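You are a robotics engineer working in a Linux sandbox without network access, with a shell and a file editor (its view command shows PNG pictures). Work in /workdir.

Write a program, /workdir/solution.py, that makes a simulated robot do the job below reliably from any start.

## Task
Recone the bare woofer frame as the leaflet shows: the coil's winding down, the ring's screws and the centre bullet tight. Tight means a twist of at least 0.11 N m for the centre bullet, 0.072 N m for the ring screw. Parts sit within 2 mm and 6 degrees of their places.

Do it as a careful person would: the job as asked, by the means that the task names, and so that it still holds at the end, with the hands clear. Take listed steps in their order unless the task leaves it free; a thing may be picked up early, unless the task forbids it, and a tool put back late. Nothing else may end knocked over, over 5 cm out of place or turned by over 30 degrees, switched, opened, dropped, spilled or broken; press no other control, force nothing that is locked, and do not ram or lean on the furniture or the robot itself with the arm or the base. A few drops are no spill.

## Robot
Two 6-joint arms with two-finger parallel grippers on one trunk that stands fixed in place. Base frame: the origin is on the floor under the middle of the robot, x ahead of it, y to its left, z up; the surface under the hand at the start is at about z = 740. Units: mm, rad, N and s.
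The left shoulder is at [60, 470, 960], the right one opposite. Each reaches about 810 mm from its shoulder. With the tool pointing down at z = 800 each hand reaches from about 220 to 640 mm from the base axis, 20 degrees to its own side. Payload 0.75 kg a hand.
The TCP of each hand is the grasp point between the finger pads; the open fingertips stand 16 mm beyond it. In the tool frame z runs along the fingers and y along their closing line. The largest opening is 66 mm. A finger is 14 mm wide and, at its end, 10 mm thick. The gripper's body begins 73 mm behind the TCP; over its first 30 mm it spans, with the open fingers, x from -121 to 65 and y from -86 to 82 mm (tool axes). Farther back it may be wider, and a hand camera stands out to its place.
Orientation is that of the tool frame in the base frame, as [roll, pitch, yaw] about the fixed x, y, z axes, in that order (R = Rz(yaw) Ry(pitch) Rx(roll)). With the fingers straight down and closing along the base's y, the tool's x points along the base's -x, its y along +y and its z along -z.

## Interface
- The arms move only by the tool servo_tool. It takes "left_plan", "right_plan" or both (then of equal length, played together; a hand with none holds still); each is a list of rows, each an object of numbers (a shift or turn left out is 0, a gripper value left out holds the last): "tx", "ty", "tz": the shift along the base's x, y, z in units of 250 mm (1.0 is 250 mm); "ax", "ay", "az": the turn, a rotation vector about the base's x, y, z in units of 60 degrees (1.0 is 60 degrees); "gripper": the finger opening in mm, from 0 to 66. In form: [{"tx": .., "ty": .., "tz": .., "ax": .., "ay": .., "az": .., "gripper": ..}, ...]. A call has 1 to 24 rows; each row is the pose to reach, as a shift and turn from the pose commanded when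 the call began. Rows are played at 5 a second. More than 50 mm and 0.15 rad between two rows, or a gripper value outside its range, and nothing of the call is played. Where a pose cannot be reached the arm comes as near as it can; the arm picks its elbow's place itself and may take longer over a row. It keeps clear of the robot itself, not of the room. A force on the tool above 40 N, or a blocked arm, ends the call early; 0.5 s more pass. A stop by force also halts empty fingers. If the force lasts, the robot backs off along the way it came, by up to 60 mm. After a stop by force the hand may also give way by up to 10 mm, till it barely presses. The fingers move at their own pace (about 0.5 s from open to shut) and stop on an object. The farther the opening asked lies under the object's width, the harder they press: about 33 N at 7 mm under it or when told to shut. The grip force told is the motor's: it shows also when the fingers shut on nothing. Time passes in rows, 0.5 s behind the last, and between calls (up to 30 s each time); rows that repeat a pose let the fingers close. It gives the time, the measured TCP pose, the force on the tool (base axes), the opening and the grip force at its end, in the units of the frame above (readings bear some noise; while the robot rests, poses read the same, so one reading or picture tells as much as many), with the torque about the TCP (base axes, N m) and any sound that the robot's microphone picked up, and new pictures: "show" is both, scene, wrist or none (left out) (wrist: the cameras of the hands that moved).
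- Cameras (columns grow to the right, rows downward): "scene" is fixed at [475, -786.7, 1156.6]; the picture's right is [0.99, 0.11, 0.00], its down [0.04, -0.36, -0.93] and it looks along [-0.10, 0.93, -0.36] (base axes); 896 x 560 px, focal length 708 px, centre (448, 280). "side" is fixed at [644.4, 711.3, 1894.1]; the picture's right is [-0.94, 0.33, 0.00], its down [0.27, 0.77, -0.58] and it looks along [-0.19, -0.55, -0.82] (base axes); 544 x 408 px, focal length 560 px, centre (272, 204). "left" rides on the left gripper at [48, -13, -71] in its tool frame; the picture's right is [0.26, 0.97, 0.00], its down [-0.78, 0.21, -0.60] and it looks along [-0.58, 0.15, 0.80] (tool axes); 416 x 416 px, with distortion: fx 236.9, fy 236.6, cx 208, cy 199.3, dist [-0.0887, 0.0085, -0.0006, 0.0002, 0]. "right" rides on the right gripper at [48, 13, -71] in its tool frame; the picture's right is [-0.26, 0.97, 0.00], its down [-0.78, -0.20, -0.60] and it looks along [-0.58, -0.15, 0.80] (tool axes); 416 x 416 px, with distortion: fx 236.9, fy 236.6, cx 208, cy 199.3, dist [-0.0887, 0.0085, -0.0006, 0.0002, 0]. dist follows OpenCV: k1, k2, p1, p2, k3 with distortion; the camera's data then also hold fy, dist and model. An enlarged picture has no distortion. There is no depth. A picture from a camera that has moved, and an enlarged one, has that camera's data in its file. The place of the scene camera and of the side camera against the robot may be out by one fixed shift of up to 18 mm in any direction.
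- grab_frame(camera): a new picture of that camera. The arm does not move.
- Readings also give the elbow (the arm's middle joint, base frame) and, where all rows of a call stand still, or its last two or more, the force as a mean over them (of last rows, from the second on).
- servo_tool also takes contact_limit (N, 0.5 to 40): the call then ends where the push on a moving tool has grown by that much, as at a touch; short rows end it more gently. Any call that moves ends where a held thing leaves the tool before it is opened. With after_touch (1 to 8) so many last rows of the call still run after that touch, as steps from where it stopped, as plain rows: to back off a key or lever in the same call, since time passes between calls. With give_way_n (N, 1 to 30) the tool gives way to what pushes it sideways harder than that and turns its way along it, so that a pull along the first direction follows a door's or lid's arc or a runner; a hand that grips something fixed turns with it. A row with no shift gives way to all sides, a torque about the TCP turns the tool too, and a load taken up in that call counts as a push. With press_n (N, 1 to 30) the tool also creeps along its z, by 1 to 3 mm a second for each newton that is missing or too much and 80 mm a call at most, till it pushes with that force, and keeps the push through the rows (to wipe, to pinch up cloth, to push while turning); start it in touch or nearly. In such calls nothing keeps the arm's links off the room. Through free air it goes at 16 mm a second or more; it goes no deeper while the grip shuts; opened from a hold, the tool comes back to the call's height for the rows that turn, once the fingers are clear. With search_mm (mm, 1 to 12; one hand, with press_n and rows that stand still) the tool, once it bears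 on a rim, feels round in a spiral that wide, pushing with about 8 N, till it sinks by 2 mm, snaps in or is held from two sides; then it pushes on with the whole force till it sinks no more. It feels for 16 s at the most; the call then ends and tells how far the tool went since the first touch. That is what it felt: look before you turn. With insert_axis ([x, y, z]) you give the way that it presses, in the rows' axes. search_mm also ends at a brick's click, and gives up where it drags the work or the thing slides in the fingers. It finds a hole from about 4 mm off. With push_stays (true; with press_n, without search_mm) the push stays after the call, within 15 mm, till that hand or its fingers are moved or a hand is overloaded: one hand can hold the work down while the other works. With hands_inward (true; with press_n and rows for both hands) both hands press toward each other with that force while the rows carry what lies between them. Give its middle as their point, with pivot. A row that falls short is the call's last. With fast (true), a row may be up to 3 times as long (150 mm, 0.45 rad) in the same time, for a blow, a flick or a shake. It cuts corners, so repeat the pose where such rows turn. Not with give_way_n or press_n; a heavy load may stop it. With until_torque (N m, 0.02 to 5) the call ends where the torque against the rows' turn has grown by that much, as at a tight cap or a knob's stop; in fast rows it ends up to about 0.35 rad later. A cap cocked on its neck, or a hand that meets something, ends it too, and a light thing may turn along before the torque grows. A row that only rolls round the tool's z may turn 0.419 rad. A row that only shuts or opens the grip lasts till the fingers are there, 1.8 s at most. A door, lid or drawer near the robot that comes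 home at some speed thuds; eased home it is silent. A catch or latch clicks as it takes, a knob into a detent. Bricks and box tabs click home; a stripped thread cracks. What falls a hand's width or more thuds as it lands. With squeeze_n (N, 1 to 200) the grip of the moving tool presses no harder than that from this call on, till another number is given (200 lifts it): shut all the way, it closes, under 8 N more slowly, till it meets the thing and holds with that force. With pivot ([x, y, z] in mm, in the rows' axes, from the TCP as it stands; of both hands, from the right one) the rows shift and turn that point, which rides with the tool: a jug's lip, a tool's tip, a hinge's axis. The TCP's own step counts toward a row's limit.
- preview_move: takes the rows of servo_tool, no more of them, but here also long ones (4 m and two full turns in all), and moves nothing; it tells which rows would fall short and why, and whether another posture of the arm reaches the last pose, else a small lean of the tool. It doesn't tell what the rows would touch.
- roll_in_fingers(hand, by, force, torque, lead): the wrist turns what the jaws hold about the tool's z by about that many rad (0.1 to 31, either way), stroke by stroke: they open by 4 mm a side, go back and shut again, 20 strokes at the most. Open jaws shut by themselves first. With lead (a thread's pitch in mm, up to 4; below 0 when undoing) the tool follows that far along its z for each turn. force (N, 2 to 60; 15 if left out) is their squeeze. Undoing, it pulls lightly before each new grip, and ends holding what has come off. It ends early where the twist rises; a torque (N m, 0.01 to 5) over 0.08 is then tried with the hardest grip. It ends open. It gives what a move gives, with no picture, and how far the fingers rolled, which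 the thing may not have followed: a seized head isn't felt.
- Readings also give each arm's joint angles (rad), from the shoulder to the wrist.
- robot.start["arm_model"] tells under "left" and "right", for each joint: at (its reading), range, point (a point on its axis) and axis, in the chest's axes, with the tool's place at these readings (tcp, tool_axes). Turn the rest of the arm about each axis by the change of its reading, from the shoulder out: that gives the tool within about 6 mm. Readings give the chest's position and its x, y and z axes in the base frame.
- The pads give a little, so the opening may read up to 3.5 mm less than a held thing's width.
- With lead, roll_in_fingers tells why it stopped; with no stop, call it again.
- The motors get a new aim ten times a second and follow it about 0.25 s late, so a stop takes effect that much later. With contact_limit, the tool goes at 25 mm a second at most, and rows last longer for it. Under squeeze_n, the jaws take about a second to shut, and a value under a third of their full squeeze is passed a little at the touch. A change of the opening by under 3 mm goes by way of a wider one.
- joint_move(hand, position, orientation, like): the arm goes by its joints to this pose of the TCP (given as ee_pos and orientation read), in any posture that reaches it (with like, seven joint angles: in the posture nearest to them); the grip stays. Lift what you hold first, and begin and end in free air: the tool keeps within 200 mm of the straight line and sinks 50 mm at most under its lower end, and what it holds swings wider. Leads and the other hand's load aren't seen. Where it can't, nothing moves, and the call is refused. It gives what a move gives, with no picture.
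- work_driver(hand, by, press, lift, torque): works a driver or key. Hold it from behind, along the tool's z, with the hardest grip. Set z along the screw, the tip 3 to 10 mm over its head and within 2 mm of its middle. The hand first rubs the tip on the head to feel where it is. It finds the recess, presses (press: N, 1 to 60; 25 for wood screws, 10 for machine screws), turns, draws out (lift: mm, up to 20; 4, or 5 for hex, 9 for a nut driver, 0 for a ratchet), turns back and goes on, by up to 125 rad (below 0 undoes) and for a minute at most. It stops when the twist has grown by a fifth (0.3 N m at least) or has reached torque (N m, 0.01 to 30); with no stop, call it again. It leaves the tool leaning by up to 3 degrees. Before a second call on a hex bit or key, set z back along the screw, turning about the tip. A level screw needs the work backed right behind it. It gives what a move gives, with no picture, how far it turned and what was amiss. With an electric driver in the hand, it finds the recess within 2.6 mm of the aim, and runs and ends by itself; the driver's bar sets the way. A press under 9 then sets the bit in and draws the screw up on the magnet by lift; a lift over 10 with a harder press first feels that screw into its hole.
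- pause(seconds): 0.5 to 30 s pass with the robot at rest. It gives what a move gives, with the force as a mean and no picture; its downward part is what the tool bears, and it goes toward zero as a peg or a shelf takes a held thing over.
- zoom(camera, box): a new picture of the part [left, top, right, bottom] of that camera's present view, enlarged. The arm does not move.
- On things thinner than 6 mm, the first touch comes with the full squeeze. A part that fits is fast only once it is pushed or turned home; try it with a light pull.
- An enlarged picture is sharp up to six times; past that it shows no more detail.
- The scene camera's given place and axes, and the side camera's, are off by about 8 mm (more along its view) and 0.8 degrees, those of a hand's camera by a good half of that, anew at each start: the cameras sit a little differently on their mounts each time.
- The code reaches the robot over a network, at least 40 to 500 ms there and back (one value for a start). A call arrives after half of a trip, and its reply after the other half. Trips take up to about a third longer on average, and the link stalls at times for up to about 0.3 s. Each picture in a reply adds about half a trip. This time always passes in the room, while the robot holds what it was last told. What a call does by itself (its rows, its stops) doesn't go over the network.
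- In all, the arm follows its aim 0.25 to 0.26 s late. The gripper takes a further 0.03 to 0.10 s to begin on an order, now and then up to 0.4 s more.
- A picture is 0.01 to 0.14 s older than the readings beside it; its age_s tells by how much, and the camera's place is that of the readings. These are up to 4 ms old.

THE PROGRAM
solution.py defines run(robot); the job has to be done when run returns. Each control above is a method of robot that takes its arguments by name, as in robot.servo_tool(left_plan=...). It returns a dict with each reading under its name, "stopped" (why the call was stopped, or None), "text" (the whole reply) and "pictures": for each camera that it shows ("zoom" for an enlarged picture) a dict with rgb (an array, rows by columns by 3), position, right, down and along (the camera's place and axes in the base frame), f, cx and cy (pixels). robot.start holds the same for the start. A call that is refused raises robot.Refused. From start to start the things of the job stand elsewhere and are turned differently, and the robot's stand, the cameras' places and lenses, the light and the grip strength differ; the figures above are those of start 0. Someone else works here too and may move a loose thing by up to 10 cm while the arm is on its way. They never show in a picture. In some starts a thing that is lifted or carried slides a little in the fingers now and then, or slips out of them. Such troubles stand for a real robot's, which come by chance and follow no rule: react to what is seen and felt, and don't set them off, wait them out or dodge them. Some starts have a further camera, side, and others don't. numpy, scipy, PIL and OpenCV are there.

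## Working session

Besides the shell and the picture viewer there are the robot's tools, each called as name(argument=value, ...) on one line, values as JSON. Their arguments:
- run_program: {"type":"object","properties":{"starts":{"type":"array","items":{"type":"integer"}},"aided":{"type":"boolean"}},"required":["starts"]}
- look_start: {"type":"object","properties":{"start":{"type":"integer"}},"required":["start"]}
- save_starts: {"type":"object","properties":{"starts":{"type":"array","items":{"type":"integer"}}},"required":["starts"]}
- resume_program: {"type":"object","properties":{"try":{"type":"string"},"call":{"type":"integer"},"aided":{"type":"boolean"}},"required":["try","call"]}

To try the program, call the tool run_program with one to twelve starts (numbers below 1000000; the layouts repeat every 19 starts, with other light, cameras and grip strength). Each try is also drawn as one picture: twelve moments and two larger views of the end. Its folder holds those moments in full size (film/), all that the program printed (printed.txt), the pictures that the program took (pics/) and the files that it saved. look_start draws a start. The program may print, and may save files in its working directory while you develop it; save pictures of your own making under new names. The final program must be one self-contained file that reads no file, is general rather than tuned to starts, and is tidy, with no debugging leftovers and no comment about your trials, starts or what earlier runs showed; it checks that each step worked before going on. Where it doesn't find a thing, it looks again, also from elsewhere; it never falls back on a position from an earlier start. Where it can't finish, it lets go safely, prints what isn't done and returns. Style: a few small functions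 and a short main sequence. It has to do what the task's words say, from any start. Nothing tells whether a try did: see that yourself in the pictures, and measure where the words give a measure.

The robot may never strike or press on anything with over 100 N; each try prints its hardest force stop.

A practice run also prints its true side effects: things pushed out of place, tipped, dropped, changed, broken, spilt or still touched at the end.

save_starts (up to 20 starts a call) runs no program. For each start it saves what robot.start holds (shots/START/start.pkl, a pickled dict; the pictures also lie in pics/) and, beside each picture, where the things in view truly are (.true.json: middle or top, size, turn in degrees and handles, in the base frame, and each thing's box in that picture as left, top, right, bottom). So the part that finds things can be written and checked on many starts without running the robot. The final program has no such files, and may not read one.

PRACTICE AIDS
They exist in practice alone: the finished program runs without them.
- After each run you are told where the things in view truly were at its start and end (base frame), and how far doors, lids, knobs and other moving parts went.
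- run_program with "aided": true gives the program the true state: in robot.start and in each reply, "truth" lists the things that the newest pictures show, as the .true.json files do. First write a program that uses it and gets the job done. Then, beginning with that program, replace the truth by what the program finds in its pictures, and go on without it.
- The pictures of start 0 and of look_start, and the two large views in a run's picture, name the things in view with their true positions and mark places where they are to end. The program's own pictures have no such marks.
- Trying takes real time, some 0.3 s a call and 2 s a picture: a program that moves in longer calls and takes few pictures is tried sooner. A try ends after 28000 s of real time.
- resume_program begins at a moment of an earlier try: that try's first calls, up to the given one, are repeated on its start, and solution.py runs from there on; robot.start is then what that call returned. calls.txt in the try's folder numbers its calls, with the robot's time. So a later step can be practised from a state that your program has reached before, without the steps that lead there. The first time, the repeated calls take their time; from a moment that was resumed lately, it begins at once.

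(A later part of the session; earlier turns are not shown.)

```bash
cd /workdir && cat src/c_parts.py src/z_main.py
```

```text
# ---------------------------------------------------------------- the parts

# Edge colours are mixes of red, green and blue that rise where an outline is crossed outward.
BRIGHTER = np.array([1, 1, 1]) / 3
GREENER = np.array([-1, 1, 0.0])
BLUER = np.array([-0.5, -0.5, 1])
NEAR, FAR, ALL = 1, -1, 0

# Tones are greenness, blueness and brightness against the bench's: their middles and their spreads.
BARE = (0, 0, 0), (0.07, 0.07, 0.7)
BLACK = (-0.16, 0.07, -0.85), (0.12, 0.12, 0.5)
RED = (-1.07, -0.5, -0.3), (0.35, 0.3, 1)
YELLOW = (-0.38, -0.97, -0.5), (0.2, 0.3, 1)
AMBER = (-0.47, -0.68, -0.5), (0.15, 0.22, 0.8)
WOOD = (-0.39, -0.45, -0.05), (0.12, 0.15, 0.5)
STEEL = (-0.14, 0.05, 0), (0.08, 0.07, 0.7)
PAPER = (-0.17, 0, 0.25), (0.08, 0.1, 0.4)


def silhouette(body, eye, spacing):
    """Points round a convex turned body as seen from eye, and the outward normals of the planes of sight there."""
    rims = np.vstack([radius * level(np.linspace(0, 2 * np.pi, 32, endpoint=False)) + z * UP for radius, z in body])
    axes = np.linalg.svd([rims.mean(axis=0) - eye])[2]
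    seen = (rims - eye) @ axes.T
    corners = rims[cv2.convexHull(np.float32(seen[:, 1:] / seen[:, :1]), returnPoints=False)[:, 0]]
    sides = np.roll(corners, -1, axis=0) - corners
    ends = np.cumsum(norm(sides @ axes[1:].T, axis=1))
    along = np.interp(np.arange(0, ends[-1], spacing), np.r_[0, ends], np.arange(len(ends) + 1))
    which = along.astype(int)
    points = corners[which] + (along - which)[:, None] * sides[which]
    normals = np.cross(points - eye, sides[which])
    return points, normals * np.sign(normals @ (eye - rims.mean(axis=0)))[:, None]


@dataclass(eq=False)
class Shape:
    """A turned part, with its origin under its middle. Heights in the woofer count from the frame's foot."""
    name: str
    radius: float
    height: float
    mark: tuple  # its tone, and the height and the two radii at which that shows from above
    circles: list = ()  # edges: radius, z, side that shows, colour, and a middle if off the axis
    bodies: list = ()  # convex bodies whose silhouettes show, the upper first, each as its corners (radius, z)
    holes: tuple = ()  # how many there are on the hole circle, their height and the colour that stands out there
    least: float = 0.4  # the share of its outline that must be found
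    stands: float = 0  # how high over the bench it waits
    leans: float = 0  # and how far from level
    lies: float = 0  # the tilt at which it lies if it can fall over
    skew: float = 0  # how far askew the fingers may take it where there is no other way
    slant: float = 0.55  # how far the hand may lean in the woofer
    grip_height: float = 0  # where the fingers end on it
    width: float = 0  # how wide it is there
    entry: float = 0  # the height of its bottom where it first meets the woofer
    seat: float = 0  # where it comes to rest
    drop: float = -3  # how high over that the fingers stop lowering it
    proud: float = 2.5  # how high over it they may be held up
    push: float = 3  # how hard they then push
    home: float = 0  # where it is tight, if it has a thread
    thread: float = 0  # the angle that takes it there
    sunk: float = 0  # how much of it the woofer then hides
    turn_height: float = 0  # where in the woofer the fingers end as they begin to turn it
    torque: float = 0  # the twist that it must hold against, over and above the wrist's friction of about 0.13 N m
    pace: float = 0  # the angle of a row in trying that
    cinch: float = 0  # and the angle by which it is then turned on, up to the end of the stroke

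    def hull(self):
        rim = self.radius * level(np.linspace(0, 2 * np.pi, 16, endpoint=False))
        return np.vstack([rim, rim + self.height * UP])

    def resting(self, spot, headings):
        """The poses in which it can stand or lie over a spot."""
        yield pose(spot)
        for angle in np.linspace(0, 2 * np.pi, headings * bool(self.lies), endpoint=False):
            lowest = (np.vstack(self.bodies) @ [-np.sin(self.lies), np.cos(self.lies)]).min()
            yield pose(spot - self.height / 2 * level(angle) - lowest * UP, about_z(angle) @ about_y(self.lies))

    def outline(self, eye, lowest=0):
        """Points on the edges seen from eye, the outward normals of the planes of sight there, and their colours."""
        points, normals, colours = [np.zeros((0, 3))], [np.zeros((0, 3))], []
        for radius, z, side, colour, *middle in self.circles:
            outward = level(np.linspace(0, 2 * np.pi, int(24 + 2 * radius), endpoint=False))
            spots = radius * outward + z * UP + sum(middle)
            across = np.cross(np.cross(UP, outward), eye - spots) * np.sign(eye[2] - z)
            seen = side * np.sum(outward * (eye - spots), axis=1) * (eye[2] - z) >= 0 if side else np.full(len(spots), eye[2] > z)
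            points += [spots[seen]]
            normals += [across[seen]]
            colours += [colour] * seen.sum()
        for body in self.bodies:
            spots, across = silhouette(body, eye, self.radius / 8)
            seen = ((spots - eye) @ normals[-1].T > 0).any(axis=1) | (body is self.bodies[0])
            points += [spots[seen]]
            normals += [across[seen]]
            colours += [GREENER] * seen.sum()
        shown = np.vstack(points)[:, 2] >= lowest
        return np.vstack(points)[shown], np.vstack(normals)[shown], np.array(colours)[shown]


HOLE_CIRCLE = 68.0
HOLES = HOLE_CIRCLE * level(np.pi / 4 * np.arange(8))
INSERTS = HOLES[::2]
FRAME = Shape("frame", 75, 72, (BLACK, 65, 63, 74),
              [(74.7, 65, FAR, BRIGHTER), (74.7, 54, NEAR, BRIGHTER)]
              + [(4.66, 65, ALL, -BRIGHTER, spot) for spot in INSERTS] + [(3.26, 65, ALL, BRIGHTER, spot) for spot in INSERTS],
              holes=(4, 65, -BLUER))
COIL = Shape("coil", 14.5, 40, (AMBER, 39, 11, 15),
             [(12.4, 40, ALL, BRIGHTER)], [[(14.3, 0.5), (14.3, 40)]],
             lies=1.571, skew=0.5, slant=0.6, grip_height=27, width=28.6, entry=26, seat=12, sunk=15)
SPIDER = Shape("spider", 29, 8, (YELLOW, 4, 16, 28),
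               [(28.6, 2, FAR, BLUER), (28.7, 0.3, NEAR, BLUER), (18.5, 8, ALL, -BRIGHTER), (15, 8, ALL, BRIGHTER)],
               stands=10, slant=0.45, grip_height=3.3, width=37, entry=52, seat=34)
CONE = Shape("cone", 61.5, 28, (BLACK, 20, 28, 60),
             [(61.2, 22, FAR, BRIGHTER), (61.2, 19.5, NEAR, BRIGHTER), (21, 28, ALL, -BRIGHTER), (18.5, 28, ALL, BRIGHTER)],
             stands=4, leans=0.2, slant=0.45, grip_height=17, width=42, entry=52, seat=42, sunk=23)
RING = Shape("ring", 75, 8, (RED, 6, 60, 74),
             [(74.8, 7.6, FAR, GREENER), (74.8, 0, NEAR, GREENER), (58.6, 7.6, NEAR, -GREENER), (58.6, 0, FAR, -GREENER)]
             + [(3.3, 7.6, NEAR, BRIGHTER, spot) for spot in HOLES],
             holes=(8, 7.6, -BRIGHTER), grip_height=1.5, width=16.2, entry=72, seat=65, drop=2.5, proud=6.2)
RINGED_FRAME = Shape("frame", 75, 78, (RED, 72, 60, 74), [(radius, z + 65, *rest) for radius, z, *rest in RING.circles],
                     holes=(8, 72.6, -BRIGHTER))
HOLE = Shape("hole", 3.2, 0, (RED, 0, 3, 6), [(3.15, 0, ALL, BRIGHTER)], least=0.55)
SCREW = Shape("screw", 4.5, 18, (STEEL, 15, 0, 4.5), [(3.6, 18, ALL, BRIGHTER), (2.85, 18, ALL, BRIGHTER)],
              [[(4.5, 14), (4.5, 17.1), (3.6, 18)], [(1.5, 0), (2.47, 1.1), (2.47, 14)]],
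              least=0.6, lies=1.42, skew=1.4, slant=1.1, grip_height=13, width=8.6, entry=73, seat=64, proud=5.8, push=0.5,
              home=59, thread=38.2, sunk=13, turn_height=75.5, torque=0.03, pace=0.4, cinch=3.6)
BULLET = Shape("bullet", 11.5, 74, (STEEL, 64, 0, 10), bodies=[[(11.5, 0), (11.5, 61), (10.4, 66.1), (7.8, 70.4), (4.2, 73.2), (1, 74.2)]],
               least=0.3, lies=1.571, skew=0.5, slant=0.9, grip_height=48, width=23, entry=52, seat=30,
               home=26, thread=25, sunk=46, turn_height=80, torque=0.06, pace=0.06, cinch=0.12)


class Part:
    """A thing of the job, where it was last seen, and how much of it is hidden from below."""

    def __init__(self, shape, at, sunk=0):
        self.shape, self.at, self.sunk, self.turned = shape, at, sunk, 0.0

    def middle(self):
        return placed(self.at, self.shape.height / 2 * UP)

    def hull(self):
        return placed(self.at, self.shape.hull())

    def post(self):
        return post(*self.middle()[:2], self.hull()[:, 2].max(), norm((self.hull() - self.middle())[:, :2], axis=1).max())

    def like_poses(self):
        """Its pose, turned about its axis in the ways that make no difference."""
        count = self.shape.holes[0] if self.shape.holes else 36 if abs(self.at[2, 2]) > 0.9 else 2
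        return [self.at @ pose(rotation=about_z(2 * np.pi * i / count)) for i in range(count)]


# ---------------------------------------------------------------- the job

def persist(room, step, *arguments, tries=4):
    """Tries a step a few times, and differently after a trouble."""
    for count in range(tries):
        try:
            room.whim = 0.15 * bool(count)
            return step(room, *arguments)
        except Trouble as trouble:
            if count == tries - 1:
                raise
            print(f"Trying again: {trouble}.")


def strike_off(room, shape, places):
    """Strikes off the places in the woofer where a part of this shape has been seen to sit."""
    for part, place in product(room.loose(shape), places):
        if seated(room, part, place):
            room.parts.remove(part)
            room.wanted.remove(shape)
            places[:] = [other for other in places if other is not place]
    room.woofer.shape = FRAME if RING in room.wanted else RINGED_FRAME


def fill(room, shape, places):
    """Brings parts of this shape to the places in the woofer."""
    for _ in range(3 * len(places) + 1):
        if room.missing(shape):
            gather(room, shape, places)
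        strike_off(room, shape, places)
        if not places:
            return
        if not room.loose(shape):
            raise Trouble(f"the {shape.name} is not to be seen")
        carry(room, room.loose(shape), places)
    raise Trouble(f"the {shape.name} does not get to its place")


def mount(room, shape):
    places = [pose(spot + shape.seat * UP) for spot in (INSERTS if shape is SCREW else np.zeros((1, 3)))]
    persist(room, fill, shape, list(places), tries=5 + len(places))
    places.sort(key=lambda place: min(norm(placed(room.woofer.at, place[:3, 3]) - arm.shoulder) for arm in room.arms))
    for place in places * bool(shape.thread):
        persist(room, tighten, Part(shape, place))


def run(robot):
    room, left = Room(robot), [COIL, SPIDER, CONE, RING, SCREW, BULLET]
    try:
        persist(room, prepare)
        while left:
            mount(room, left[0])
            left.pop(0)
    except (Trouble, robot.Refused) as trouble:
        print(f"Stopped: {trouble}. Not done: {', '.join(shape.name for shape in left)}.")
    for arm in room.arms:
        with suppress(Trouble, robot.Refused):
            rest(arm, room)
```

```bash
cd /workdir && cat src/b_arm.py && cat dev/q82.py && cat dev/trace.py && cat dev/e20.py && cat dev/mock.py
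```

```text
# ---------------------------------------------------------------- arms

UPPER_ARM, UPPER_ARM_BEND, FOREARM, HAND = 305.85, 0.196, 300.0, 199.8
REACH = 597.0
JOINT_GIVE = np.array([4.0, 7.5, 5.0, 25.0, 13.0, 0.0]) / 1000  # rad of lag for each N m
LEAD_UP = np.array([1.5, 8.0, 5.0, 2.0, 4.0, 2.0]) / 1000  # lag at which friction lets a joint go
LEAD_DOWN = np.array([1.5, 22.0, 5.0, 2.0, 4.0, 2.0]) / 1000
EASE = np.array([0, -30.5, -6.5, 0, 0, 0]) / 1000  # how far the command is ahead where friction bears none of the arm's weight
TIP = np.array([3.3, 0, 16])  # the middle of the fingers' ends
ROW_UNITS = np.repeat([250, np.pi / 3], 3)
DEGREE = np.pi / 180
ERROR_SPREAD = np.r_[np.array([1, 1, 1, 3, 3, 3]) * DEGREE, [4.0] * 3, [0.5 * DEGREE] * 2, [4.0] * 3, [0.5 * DEGREE] * 3]


def forward(q):
    """The tool's pose, seen from the shoulder, at these six joint angles."""
    waist, pitch = about_z(q[0]), q[1] + q[2]
    wrist = waist @ (UPPER_ARM * about_y(q[1] + UPPER_ARM_BEND)[:, 2] + FOREARM * about_y(pitch)[:, 2])
    rotation = waist @ about_y(pitch) @ about_z(q[3]) @ about_y(q[4]) @ about_z(q[5])
    return pose(wrist + HAND * rotation[:, 2], rotation)


def backward(tool):
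    """The joint angles, elbow up, for a tool pose seen from the shoulder."""
    wrist = tool[:3, 3] - HAND * tool[:3, 2]
    span = min(norm(wrist), UPPER_ARM + FOREARM - 1e-3)
    bend = np.arccos((span ** 2 - UPPER_ARM ** 2 - FOREARM ** 2) / (2 * UPPER_ARM * FOREARM))
    upper = np.arctan2(norm(wrist[:2]), wrist[2]) - np.arctan2(FOREARM * np.sin(bend), UPPER_ARM + FOREARM * np.cos(bend))
    rest = (about_z(heading(wrist)) @ about_y(upper + bend)).T @ tool[:3, :3]
    return np.array([heading(wrist), upper - UPPER_ARM_BEND, bend + UPPER_ARM_BEND, heading(rest[:, 2]),
                     np.arccos(np.clip(rest[2, 2], -1, 1)), np.arctan2(rest[2, 1], -rest[2, 0])])


def jacobian(q):
    return np.array([gap(forward(q), forward(q + step)) for step in np.eye(6) * 1e-5]).T / 1e-5


def lead(travel):
    """How far the command must run ahead of joints that are to travel this way."""
    return np.where(travel > 0, LEAD_UP, LEAD_DOWN) * np.clip(travel / 0.004, -1, 1)


def camera_pose(picture):
    axes = np.array([picture["right"], picture["down"], picture["along"]]).T
    return pose(picture["position"], Rotation.from_matrix(axes).as_matrix())


class Arm:
    """One arm. Its poses are true ones: the readings, corrected by the calibrated errors."""

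    def __init__(self, robot, name):
        self.robot, self.name = robot, name
        self.side = 1 if name == "left" else -1
        self.shoulder = np.array(robot.start["arm_model"][name]["point"][1]) + robot.start["chest position"]
        self.error = np.zeros(len(ERROR_SPREAD))
        self.load, self.sightings, self.resting = None, [], False
        self.lens = robot.start["pictures"][name]
        self.note(robot.start)
        self.command = forward(self.q)
        self.mount = inv(shifted(forward(self.q), self.shoulder)) @ camera_pose(self.lens)

    def note(self, reply):
        rotation = Rotation.from_euler("xyz", reply[self.name + "_orientation"]).as_matrix()
        self.q = backward(pose(reply[self.name + "_ee_pos"] - self.shoulder, rotation))
        self.opening, self.angles = reply[self.name + "_gripper_width"], list(reply[self.name + "_joint angles"])
        self.reply, self.force = reply, np.array(reply[self.name + "_wrist_force"])
        moment = reply[self.name + "_moment"] - np.cross(HAND * rotation[:, 2], self.force) / 1000
        self.lag = -JOINT_GIVE * (jacobian(self.q).T @ np.r_[self.force / 1000, moment])
        return reply

    def base(self, error):
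        return pose(self.shoulder + error[6:9], turn([error[9], error[10], 0]))

    def tool(self, q=None, error=None):
        q, error = self.q if q is None else q, self.error if error is None else error
        return self.base(error) @ forward(q + error[:6])

    def eye(self, error=None):
        """The hand camera's pose in the tool frame."""
        return nudged(self.mount, (self.error if error is None else error)[11:])

    def joints(self, tool):
        return backward(inv(self.base(self.error)) @ tool) - self.error[:6]

    def span(self, tool):
        """How far the wrist is from the shoulder at this pose."""
        return norm(tool[:3, 3] - HAND * tool[:3, 2] - self.shoulder - self.error[6:9])

    def awkwardness(self, tool):
        """Small where the arm is at ease in this pose, and infinite where it is out of reach."""
        if not 200 < self.span(tool) < REACH:
            return np.inf
        q = self.joints(tool)
        if q[1] > 1.2 or abs(q[3]) > 1.6 or not 0.3 < q[4] < 2.1 or max(abs(q[5]), abs(q[5] + q[3] * np.cos(q[4]))) > 2.85:
            return np.inf
        return 0.03 * abs(q[3]) + 0.015 * abs(q[5]) + 0.3 * max(0, (self.span(tool) - 555) / 30) ** 2

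    def call(self, control, **arguments):
        try:
            return self.note(control(**arguments))
        except self.robot.Refused as refusal:
            raise Trouble(f"the {self.name} arm refused a move ({refusal})") from None

    def play(self, steps, gripper=None, **options):
        """Plays rows given as steps, in mm and rad, from the present command."""
        rows = [dict(zip(("tx", "ty", "tz", "ax", "ay", "az"), map(float, step / ROW_UNITS))) for step in steps]
        if gripper is not None:
            rows = [dict(row, gripper=float(gripper)) for row in rows]
        reply = self.call(self.robot.servo_tool, **{self.name + "_plan": rows}, **options)
        self.command = nudged(self.command, steps[-1])
        if self.load and self.opening < 0.35 * self.load.shape.width:
            lost, self.load = self.load, None
            raise Trouble(f"the {lost.shape.name} slipped out of the fingers")
        return reply

    def order(self, command, like):
        """Commands a pose outright, as the arm reads it. Only from here to the next stop is the command known exactly."""
        position, angles = command[:3, 3] + self.shoulder, Rotation.from_matrix(command[:3, :3]).as_euler("xyz")
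        self.call(self.robot.joint_move, hand=self.name, position=position.tolist(), orientation=angles.tolist(), like=like)
        self.command = command

    def follow(self, path):
        """Plays a path of joint angles, leading each joint so that friction does not bend it; returns whether the arm kept to it."""
        for first in range(0, len(path), 22):
            part, command = [self.q] + path[first:first + 22], forward(self.q + self.lag)
            steps = [gap(command, forward(b + lead((b - a) * len(path)))) for a, b in zip(part, part[1:])]
            if self.play([steps[0] / 2] + steps + steps[-1:])["stopped"] or norm(gap(forward(self.q), forward(part[-1]))[3:]) > 0.15:
                return False
        return True

    def line(self, goal, pace=25.0, start=None):
        start = self.tool() if start is None else start
        step = gap(start, goal)
        count = int(max(norm(step[:3]) / pace, norm(step[3:]) / 0.09)) + 1
        return [self.joints(nudged(start, step * (i + 1) / count)) for i in range(count)]

    def arc(self, goal, start=None):
        start, end = self.q if start is None else self.joints(start), self.joints(goal)
        poses = [forward(q) for q in np.linspace(start, end, 9)]
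        steps = np.array([gap(a, b) for a, b in zip(poses, poses[1:])])
        count = int(8 * max(norm(steps[:, :3], axis=1).max() / 28, norm(steps[:, 3:], axis=1).max() / 0.11)) + 1
        return list(np.linspace(start, end, count + 1)[1:])

    def move(self, goal, pace=25.0):
        return self.follow(self.line(goal, pace))

    def stride(self, goal, way, length):
        """One short step along a way. It also takes off half of what the fingers' ends, or the held part, are off the line to a pose."""
        front = self.load.at if self.load else pose(TIP)
        miss = gap(self.tool() @ front, goal @ front)
        step = np.r_[0.55 * (miss[:3] - miss[:3] @ way * way) + length * way, 0.3 * miss[3:]]
        step = gap(self.tool(), nudged(self.tool() @ front, step) @ inv(front))
        self.play([step / 2, step])

    def approach(self, goal, way=-UP, till=0.0, push=3.0, pace=5.0):
        """Strides on till the hand is only so far short of a pose, or something bears it with this push; returns how far it is."""
        friction = 1000 * LEAD_DOWN[1] / JOINT_GIVE[1] / norm(placed(goal, [0, 0, -HAND])[:2] - self.shoulder[:2])
        short = [gap(self.tool(), goal)[:3] @ way]
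        while short[-1] > till + 0.7 and len(short) < 30:
            self.stride(goal, way, (short[-1] - till) / np.ceil((short[-1] - till) / pace))
            short.append(gap(self.tool(), goal)[:3] @ way)
            patience = 3 if self.force[2] > friction + push else 8
            if self.reply["stopped"] or len(short) >= patience and short[-patience] - short[-1] < 1.5:
                break
        return short[-1]

    def hover(self, goal):
        """Homes in on a near pose by waist and wrist. The shoulder is only urged toward its height, so that a touch bends nothing."""
        weights = np.array([1, 1, 0.5, 15, 15, 15])
        for count in range(4):
            miss = gap(self.tool(), goal)
            if count and norm(miss[:2]) < 0.7 and miss[2] > -3:
                break
            effect = jacobian(self.q + self.error[:6]) * [1, 0, 0, 1, 1, 1] * weights[:, None]
            travel = np.clip(np.linalg.lstsq(effect, miss * [1, 1, 0, 1, 1, 1] * weights, rcond=None)[0], -0.03, 0.03)
            aim = self.q + travel + EASE * (0.3 + self.span(goal) / 760)
            aim[1:3] += np.clip(-0.006 * miss[2], -0.011, 0.023), self.joints(goal)[2] - self.q[2]
            led, eased = (gap(self.command, forward(aim + share * lead(travel))) for share in (1, 0))
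            self.play([led, led, eased])

    def relax(self):
        """Stops pushing: the command goes most of the way to where the arm is."""
        step = 0.6 * gap(forward(self.q + self.lag), forward(self.q))
        self.play([step / 2, step, step])

    def grip(self, opening, **options):
        return self.play([np.zeros(6)] * 2, gripper=opening, **options)
import re,glob,sys,numpy as np
rows=[]
for f in sorted(glob.glob(sys.argv[1] if len(sys.argv)>1 else 'runs/03[23]_start*/out.txt')):
    cur=None; S=[]; pend=[]
    for l in open(f):
        if l.startswith('> tighten'):
            cur='bullet' if 'bullet' in l else 'screw'; key=l.split('cpu')[1].split(None,1)[1]
            if not S or S[-1][0]!=key: S.append([key,[]])
        m=re.match(r'\s+roll (\d+) (\S+) (\S+) (\{.*\}) tw (\S+) (STOP)?',l)
        if m and float(m[2])>0: pend.append((float(m[3]),float(m[5])))
        m=re.match(r'\s+ST turned (\S+) held (\w+) \[(.*)\] \[(.*)\]',l)
        if m:
            y=re.findall(r'[-\d.]+',m[4].replace('float64',''))
            if cur=='screw': S[-1][1].append((float(m[1]),m[2]=='True',float(y[0]) if y else np.nan,pend))
            pend=[]
    for k,s in S:
        if not s: continue
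        tot=[s[0][3][0][0]]
        for a,b in zip(s,s[1:]): tot.append(tot[-1]+np.radians((a[2]-b[2]+60)%360-60))
        rows.append((tot[-1],f[5:8]+f[14:-8],' '.join(f"{t:.1f}({'+'.join('%.1f'%r[0] for r in x[3])}{'*'*x[1]} {x[3][-1][1]:.2f})" for t,x in zip(tot,s) if x[0]>30),round(tot[7]-s[7][0],1) if len(s)>7 else None))
for r in sorted(rows,key=lambda r:np.nan_to_num(r[0])): print('%.1f'%r[0],r[1],r[3],r[2])
def true_of(R,shape):
    return [t for t in R.last.get('truth',[]) if NAMES.get(t['name']) is shape or (shape is RINGED_FRAME and NAMES.get(t['name']) is FRAME)]
def short(t): return f"{t['centre']} y{t['yaw']:.0f} t{t.get('tilt',0)}"
def truth_now(R,camera='scene'):
    T={}
    for t in R.grab_frame(camera=camera).get('truth',[]):
        if t['name'] in NAMES: T.setdefault(NAMES[t['name']].name,[]).append(t)
    return T
def told(p): return f"{p.shape.name} {p.middle().round(1)} t{np.degrees(np.arccos(np.clip(p.at[2,2],-1,1))):.0f}" if p else 'None'
_refit=refit
def refit(part,views,spread,reaches=(4,2,1,.5),least=None,axes=np.eye(3)):
    was=part.at; q=_refit(part,views,spread,reaches,least,axes); g=gap(was,part.at); who=sys._getframe(1).f_code.co_name
    if who=='<listcomp>': who=sys._getframe(2).f_code.co_name
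    if who=='settle': who=sys._getframe(2).f_code.co_name.replace('<listcomp>','recognise')+'/s'
    if (least or 1)>.1 and who not in('sight','sight/s'):
        T=true_of(views[0].arm.robot,part.shape) if not who.startswith('find') else []
        t=min(T,key=lambda t:norm(t['centre']-part.middle())) if T else None
        say('  fit',who,part.shape.name,[v.call for v in views][-3:],g[:3],np.degrees(g[3:]).round(1),round(q,2),'at',part.middle().round(1),*(['true',short(t)] if t else []))
        if not who.startswith('find'):
            for v in views: TAGS.append((f'{who} {part.shape.name}{"+" if part.shape is RINGED_FRAME else ""} {q:.2f}',v.call,part.at))
    return q
_vi=View.__init__
def _init(s,arm,*a,**k): _vi(s,arm,*a,**k); s.call=len(arm.robot.log)-1
View.__init__=_init
_c=Arm.stride
def _stride(a,goal,way,sink):
    r=_c(a,goal,way,sink); f=a.load.at if a.load else pose(TIP); g=gap(goal@f,a.tool()@f); say('      c',len(a.robot.log)-1,round(sink,1),g[:3].round(1),round(np.degrees(norm(g[3:])),1),a.force.round(),round(a.lag[1]*1000)); return r
Arm.stride=_stride
_d=Arm.approach
def _approach(a,*p,**k): r=_d(a,*p,**k); say('    approach',sys._getframe(1).f_code.co_name,round(r,2)); return r
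Arm.approach=_approach
_n=Arm.note
def _note(a,r):
    _n(a,r); x=[l for l in r.get('text','').split('\n') if not l.startswith(('left_','right_','clock','chest','left joints','right joints','stops so','truth'))]
    if x and hasattr(a,'mount'): say('    !!',len(a.robot.log)-1,[l[:150] for l in x])
    if time.time()-G['t0']>G.get('limit',5600): say('TIME UP'); raise SystemExit
    return r
Arm.note=_note
_g=Arm.grip
def _grip(a,o,**k):
    r=_g(a,o,**k)
    if o==0: say('    grip',len(a.robot.log)-1,a.opening,r[a.name+'_finger_force'])
    return r
Arm.grip=_grip
def traced(name,show):
    f=globals()[name]
    def g(*a,**k):
        R=G['R']; say('>',name,len(R.log),'t',R.last['clock'],'w',round(time.time()-G['t0']),'cpu',round(time.process_time()),*[x.name if isinstance(x,(Shape,Arm)) else told(x) if isinstance(x,Part) else x.round() for x in a if isinstance(x,(Shape,Arm,Part)) or getattr(x,'shape',0)==(3,)])
        try: r=f(*a,**k)
        except Trouble as t: say('< TROUBLE',name,t); raise
        if show: say('<',name,show(r,*a))
        return r
    globals()[name]=g
traced('plan',lambda r,*a:f"{r[0].name} {told(r[1])} tilt {np.degrees(np.arccos(-r[2][2,2])):.0f} span {r[0].span(r[1].at@r[2]):.0f} place {told(r[3]) if isinstance(r[3],Part) else r[3]}")
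traced('survey',lambda r,room:[(p.shape.name,p.middle().round().tolist()) for p in room.parts]+[np.round(room.fixtures[:1]).tolist(),room.leaflet[1].min(),len(room.free)])
traced('calibrate',lambda r,room,*a:[np.round([np.median(abs(e.misses(room.woofer.at,a.error))) for e in a.sightings],1).tolist() for a in room.arms])
traced('take_stance',lambda r,*a:f"{r[0].name} z {placed(r[1],[0,0,16])[2]:.1f} sweep {r[2]:.1f} span {r[0].span(r[0].tool()):.0f} tilt {np.degrees(np.arccos(min(1,-r[0].tool()[2,2]))):.0f}")
for _name in('sighted','examine'): traced(_name,lambda r,*a:told(r))
for _name in('pick','insert','tighten','set_down','find_frame','gather','draw_near'): traced(_name,None)
_roll=roll
def roll(arm,angle,opening,*p,**k):
    r=_roll(arm,angle,opening,*p,**k); T=arm.tool()
    say('    roll',len(arm.robot.log)-1,round(angle,2),round(r,3),k,'tw %.2f'%(np.array(arm.reply[arm.name+'_moment'])@T[:3,2]),'STOP'*bool(arm.reply['stopped']),placed(T,[0,0,16]),arm.force,arm.opening); return r
_ri=Room.__init__
def _rinit(s,r): G['room']=s; _ri(s,r)
Room.__init__=_rinit
def recorded(robot,job):
    R=G['R']=Rec(robot); G['t0']=time.time()
    try: job(R)
    except SystemExit: print('TIME UP')
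    finally: say('END t',R.last['clock'],'w',round(time.time()-G['t0'])); finish(R,G['room'])
_h=Arm.hover
def _hover(a,goal,*p,**k):
    m=gap(goal,a.tool())[:3]; n=len(a.robot.log); _h(a,goal,*p,**k); g=gap(goal,a.tool()); say('      h',n,len(a.robot.log)-n,m,'->',g[:3],round(np.degrees(norm(g[3:])),1),(a.lag*1000).round()[:5])
Arm.hover=_hover
# the full job, traced; with aid, the truth is logged after some strokes
def near_state(room,arm,why):
    T=truth_now(G['R'],room.other(arm).name); c=arm.tool()[:3,3]; F=T.get('frame',[None])[0]
    S=[t for t in T.get('screw',[])+T.get('bullet',[]) if norm((t['centre']-c)[:2])<14 and t['centre'][2]>790]
    say('   ST',why,[short(t) for t in S+[F] if t],[(t['yaw']-F['yaw'])%360 for t in S if F])
_stroke=stroke
def stroke(arm,part,*a):
    r=_stroke(arm,part,*a); why=f'turned {part.turned:.2f} held {r[0]}'
    if 'truth' in G['R'].start: near_state(G['room'],arm,why)
    else: say('   ST',why,[],[])
    return r
_run=run
def run(robot): recorded(robot,_run)
# kinematic dry run of the whole program with vision replaced by the truth
import sys,pickle,glob,time
for f in sorted(glob.glob('/workdir/src/*.py'))+['/workdir/dev/aid.py']: exec(compile(open(f).read(),f,'exec'))
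np.set_printoptions(precision=2,suppress=True,linewidth=200)
LAY=pickle.load(open('/workdir/dev/layouts.pkl','rb'))
class Mock:
    Refused=KeyError
    def __init__(s,k):
        s.start=pickle.load(open(f'/workdir/shots/{k}/start.pkl','rb')); s.r=dict(s.start); s.clock=0; s.calls=0; s.worst=(0,''); s.span=0; s.turned=0; s.q={}
        s.T={n:pose(s.r[n+'_ee_pos'],Rotation.from_euler('xyz',s.r[n+'_orientation']).as_matrix()) for n in('left','right')}
        for n in s.T: s.r[n+'_wrist_force']=[0,0,0]; s.r[n+'_moment']=np.zeros(3)
        s.frame,s.parts,s.fix,s.leaf=true_things(LAY[k])
    def out(s,stopped=None):
        for a in ROOM.arms:
            n=a.name; qc=backward(shifted(s.T[n],-a.shoulder)); q=s.q[n]=np.clip(s.q.get(n,qc),qc-LEAD_UP,qc+LEAD_DOWN); T=shifted(forward(q),a.shoulder)
            w=np.linalg.solve(jacobian(q).T,np.r_[-(qc-q)[:5]/JOINT_GIVE[:5],0]); s.r[n+'_wrist_force']=w[:3]*1000; s.r[n+'_moment']=w[3:]+np.cross(HAND*T[:3,2],w[:3])
            s.r[n+'_ee_pos']=T[:3,3].copy(); s.r[n+'_orientation']=Rotation.from_matrix(T[:3,:3]).as_euler('xyz')
        s.calls+=1; return dict(s.r,stopped=stopped)
    def joint_move(s,**k): s.T[k['hand']]=pose(k['position'],Rotation.from_euler('xyz',k['orientation']).as_matrix()); return s.out()
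    def servo_tool(s,**k):
        n='left' if 'left_plan' in k else 'right'; rows=k[n+'_plan']; assert 0<len(rows)<=24; T0=P=s.T[n]; s.clock+=.2*len(rows)+.8; a=[a for a in ROOM.arms if a.name==n][0]
        if 'until_torque' in k and s.turned>3: return s.out('torque')
        for r in rows:
            T=nudged(T0,np.array([r[x] for x in('tx','ty','tz','ax','ay','az')])*ROW_UNITS); g=gap(P,T)
            pure=norm(np.cross(g[3:],P[:3,2]))<1e-3 and norm(g[:3])<1e-6
            assert norm(g[:3])<=50 and norm(g[3:])<=(.419 if pure else .15),(g,sys._getframe(2).f_code.co_name); P=T
            if 'until_torque' in k: s.turned+=norm(g[3:])
            if 'gripper' in r: s.r[n+'_gripper_width']=r['gripper'] or WIDTH[0]-.7
            s.span=max(s.span,a.span(T)); qc=backward(shifted(T,-a.shoulder)); s.q[n]=np.clip(s.q.get(n,qc),qc-LEAD_UP,qc+LEAD_DOWN)
            if r is rows[-1] or len(rows)>3:
                posts=np.array(s.fix+[p.post() for p in s.parts if p is not CUR[0] and p.at is not None]+([s.frame.post()] if norm(T[:2,3]-s.frame.at[:2,3])>110 or T[2,3]>880 else []))
                pts=hand_points(a,T,s.r[n+'_gripper_width']); keep=ROOM.leaflet; ROOM.leaflet=s.leaf
                c=ROOM.crowding(pts,posts,10); ROOM.leaflet=keep
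                if c>s.worst[0]: s.worst=(float(round(c,2)),CUR[0] and CUR[0].shape.name,[f.f_code.co_name for f in(sys._getframe(3),sys._getframe(4))],T[:3,3].round())
        s.T[n]=P; return s.out()
class View:
    def __init__(s,arm,box): s.arm=arm; arm.robot.clock+=.5
    def blank(s,p): pass
def refit(part,*a,**k): return 1.
settle=refit
def hole_angle(*a): return 0.
def upend(*a): return False
SIGHTS=[]
def sight(arm,room): SIGHTS.append(arm.name[0])
def adjust(*a): pass
_cal=calibrate
def calibrate(room,n,d):
    try: _cal(room,n,d)
    except Trouble as t: assert 'agree' in str(t),t
def find(shape,views,count=1,**k): return [Part(FRAME,R.frame.at)] if shape is FRAME else [p for p in R.parts if p.shape is shape and p.at[2,2]>.9][:count]
def spots(views,shape,fallen=False): return [np.r_[p.middle()[:2],BENCH] for p in R.parts if p.shape is shape and p not in ROOM.parts]
def recognise(shape,poses,views,sunk=0):
    P=[p for p in R.parts if p.shape is shape and norm((p.middle()-poses[0][:3,3])[:2])<10]; return P[0] if P else None
def find_drivers(v): return R.fix
def find_leaflet(v): return R.leaf
def find_free_spots(v):
    S=PLAN[60:190:25, 180:570:25].reshape(-1,3)+BENCH*UP; posts=np.array(R.fix+[p.post() for p in R.parts+[R.frame]])
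    return [s for s in S if not ROOM.crowding(s[None],posts,40)]
WIDTH=[0];CUR=[None]
_room=Room.__init__
def _ri(s,r):
    global ROOM; ROOM=s; _room(s,r)
Room.__init__=_ri
_plan=plan
def plan(room,parts,places):
    arm,part,grip,w=_plan(room,parts,places); WIDTH[0]=part.shape.width; CUR[0]=part
    c=easiest(arm,room,part,grip)[0]; c2=easiest(arm,room,w if isinstance(w,Part) else Part(part.shape,room.woofer.at@places[w]),inv(pinched(part,part.at@grip,placed(grip,TIP))),parts)[0]; O.extend(['SKEW']*int(abs(grip[2,1])>.1))
    O.append(f"{part.shape.name[:3]}{'_'*int(part.at[2,2]<.9)} {arm.name[0]} t{np.degrees(np.arccos(-grip[2,2])):.0f}{'y%.0f'%np.degrees(heading((part.at@grip)[:3,2]))*int(c>1)} {c:.1f}+{c2:.1f}{' RELAY'*isinstance(w,Part)}"); return arm,part,grip,w
_pick=pick
def pick(arm,room,part,grip): _pick(arm,room,part,grip); R.parts.remove(part)
_sd=set_down
def set_down(arm,room,part): CUR[0]=part; _sd(arm,room,part); R.parts.append(part)
_ts=take_stance
def take_stance(room,part):
    WIDTH[0]=part.shape.width; R.turned=0; R.end=part.shape.thread
    arm,tool,sweep=_ts(room,part); O.append(f"[{arm.name[0]} {sweep:.1f} t{np.degrees(np.arccos(min(1,-arm.tool()[2,2]))):.0f} s{arm.span(arm.tool()):.0f}]"); return arm,tool,sweep
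_dn=draw_near
def draw_near(room,part): WIDTH[0]=RING.width; was=room.woofer.at; _dn(room,part); R.frame.at=room.woofer.at; WIDTH[0]=part.shape.width; O.append(f'DRAW {norm(gap(was,room.woofer.at)[:3]):.0f}')
def topple(R,k):
    rng=np.random.default_rng(k)
    for sh in TOPPLE:
        p=[p for p in R.parts if p.shape is SH[sh]][rng.integers(4 if sh=='screw' else 1)]; p.at=list(p.shape.resting(np.r_[p.middle()[:2],BENCH],24))[1+rng.integers(24)]
SH={s.name:s for s in(COIL,SCREW,BULLET)}; TOPPLE=[a for a in sys.argv[1:] if a in SH]
for k in [int(a) for a in sys.argv[1:] if a not in SH]:
    R=Mock(k%19); O=[]; SIGHTS.clear(); t0=time.time(); CUR[0]=None; topple(R,k); run(R)
    print(k,' | '.join(O),'\n    sim',round(R.clock),'calls',R.calls,'sights',len(SIGHTS),'span',round(R.span),'worst',R.worst,'cpu',round(time.time()-t0),flush=True)
```

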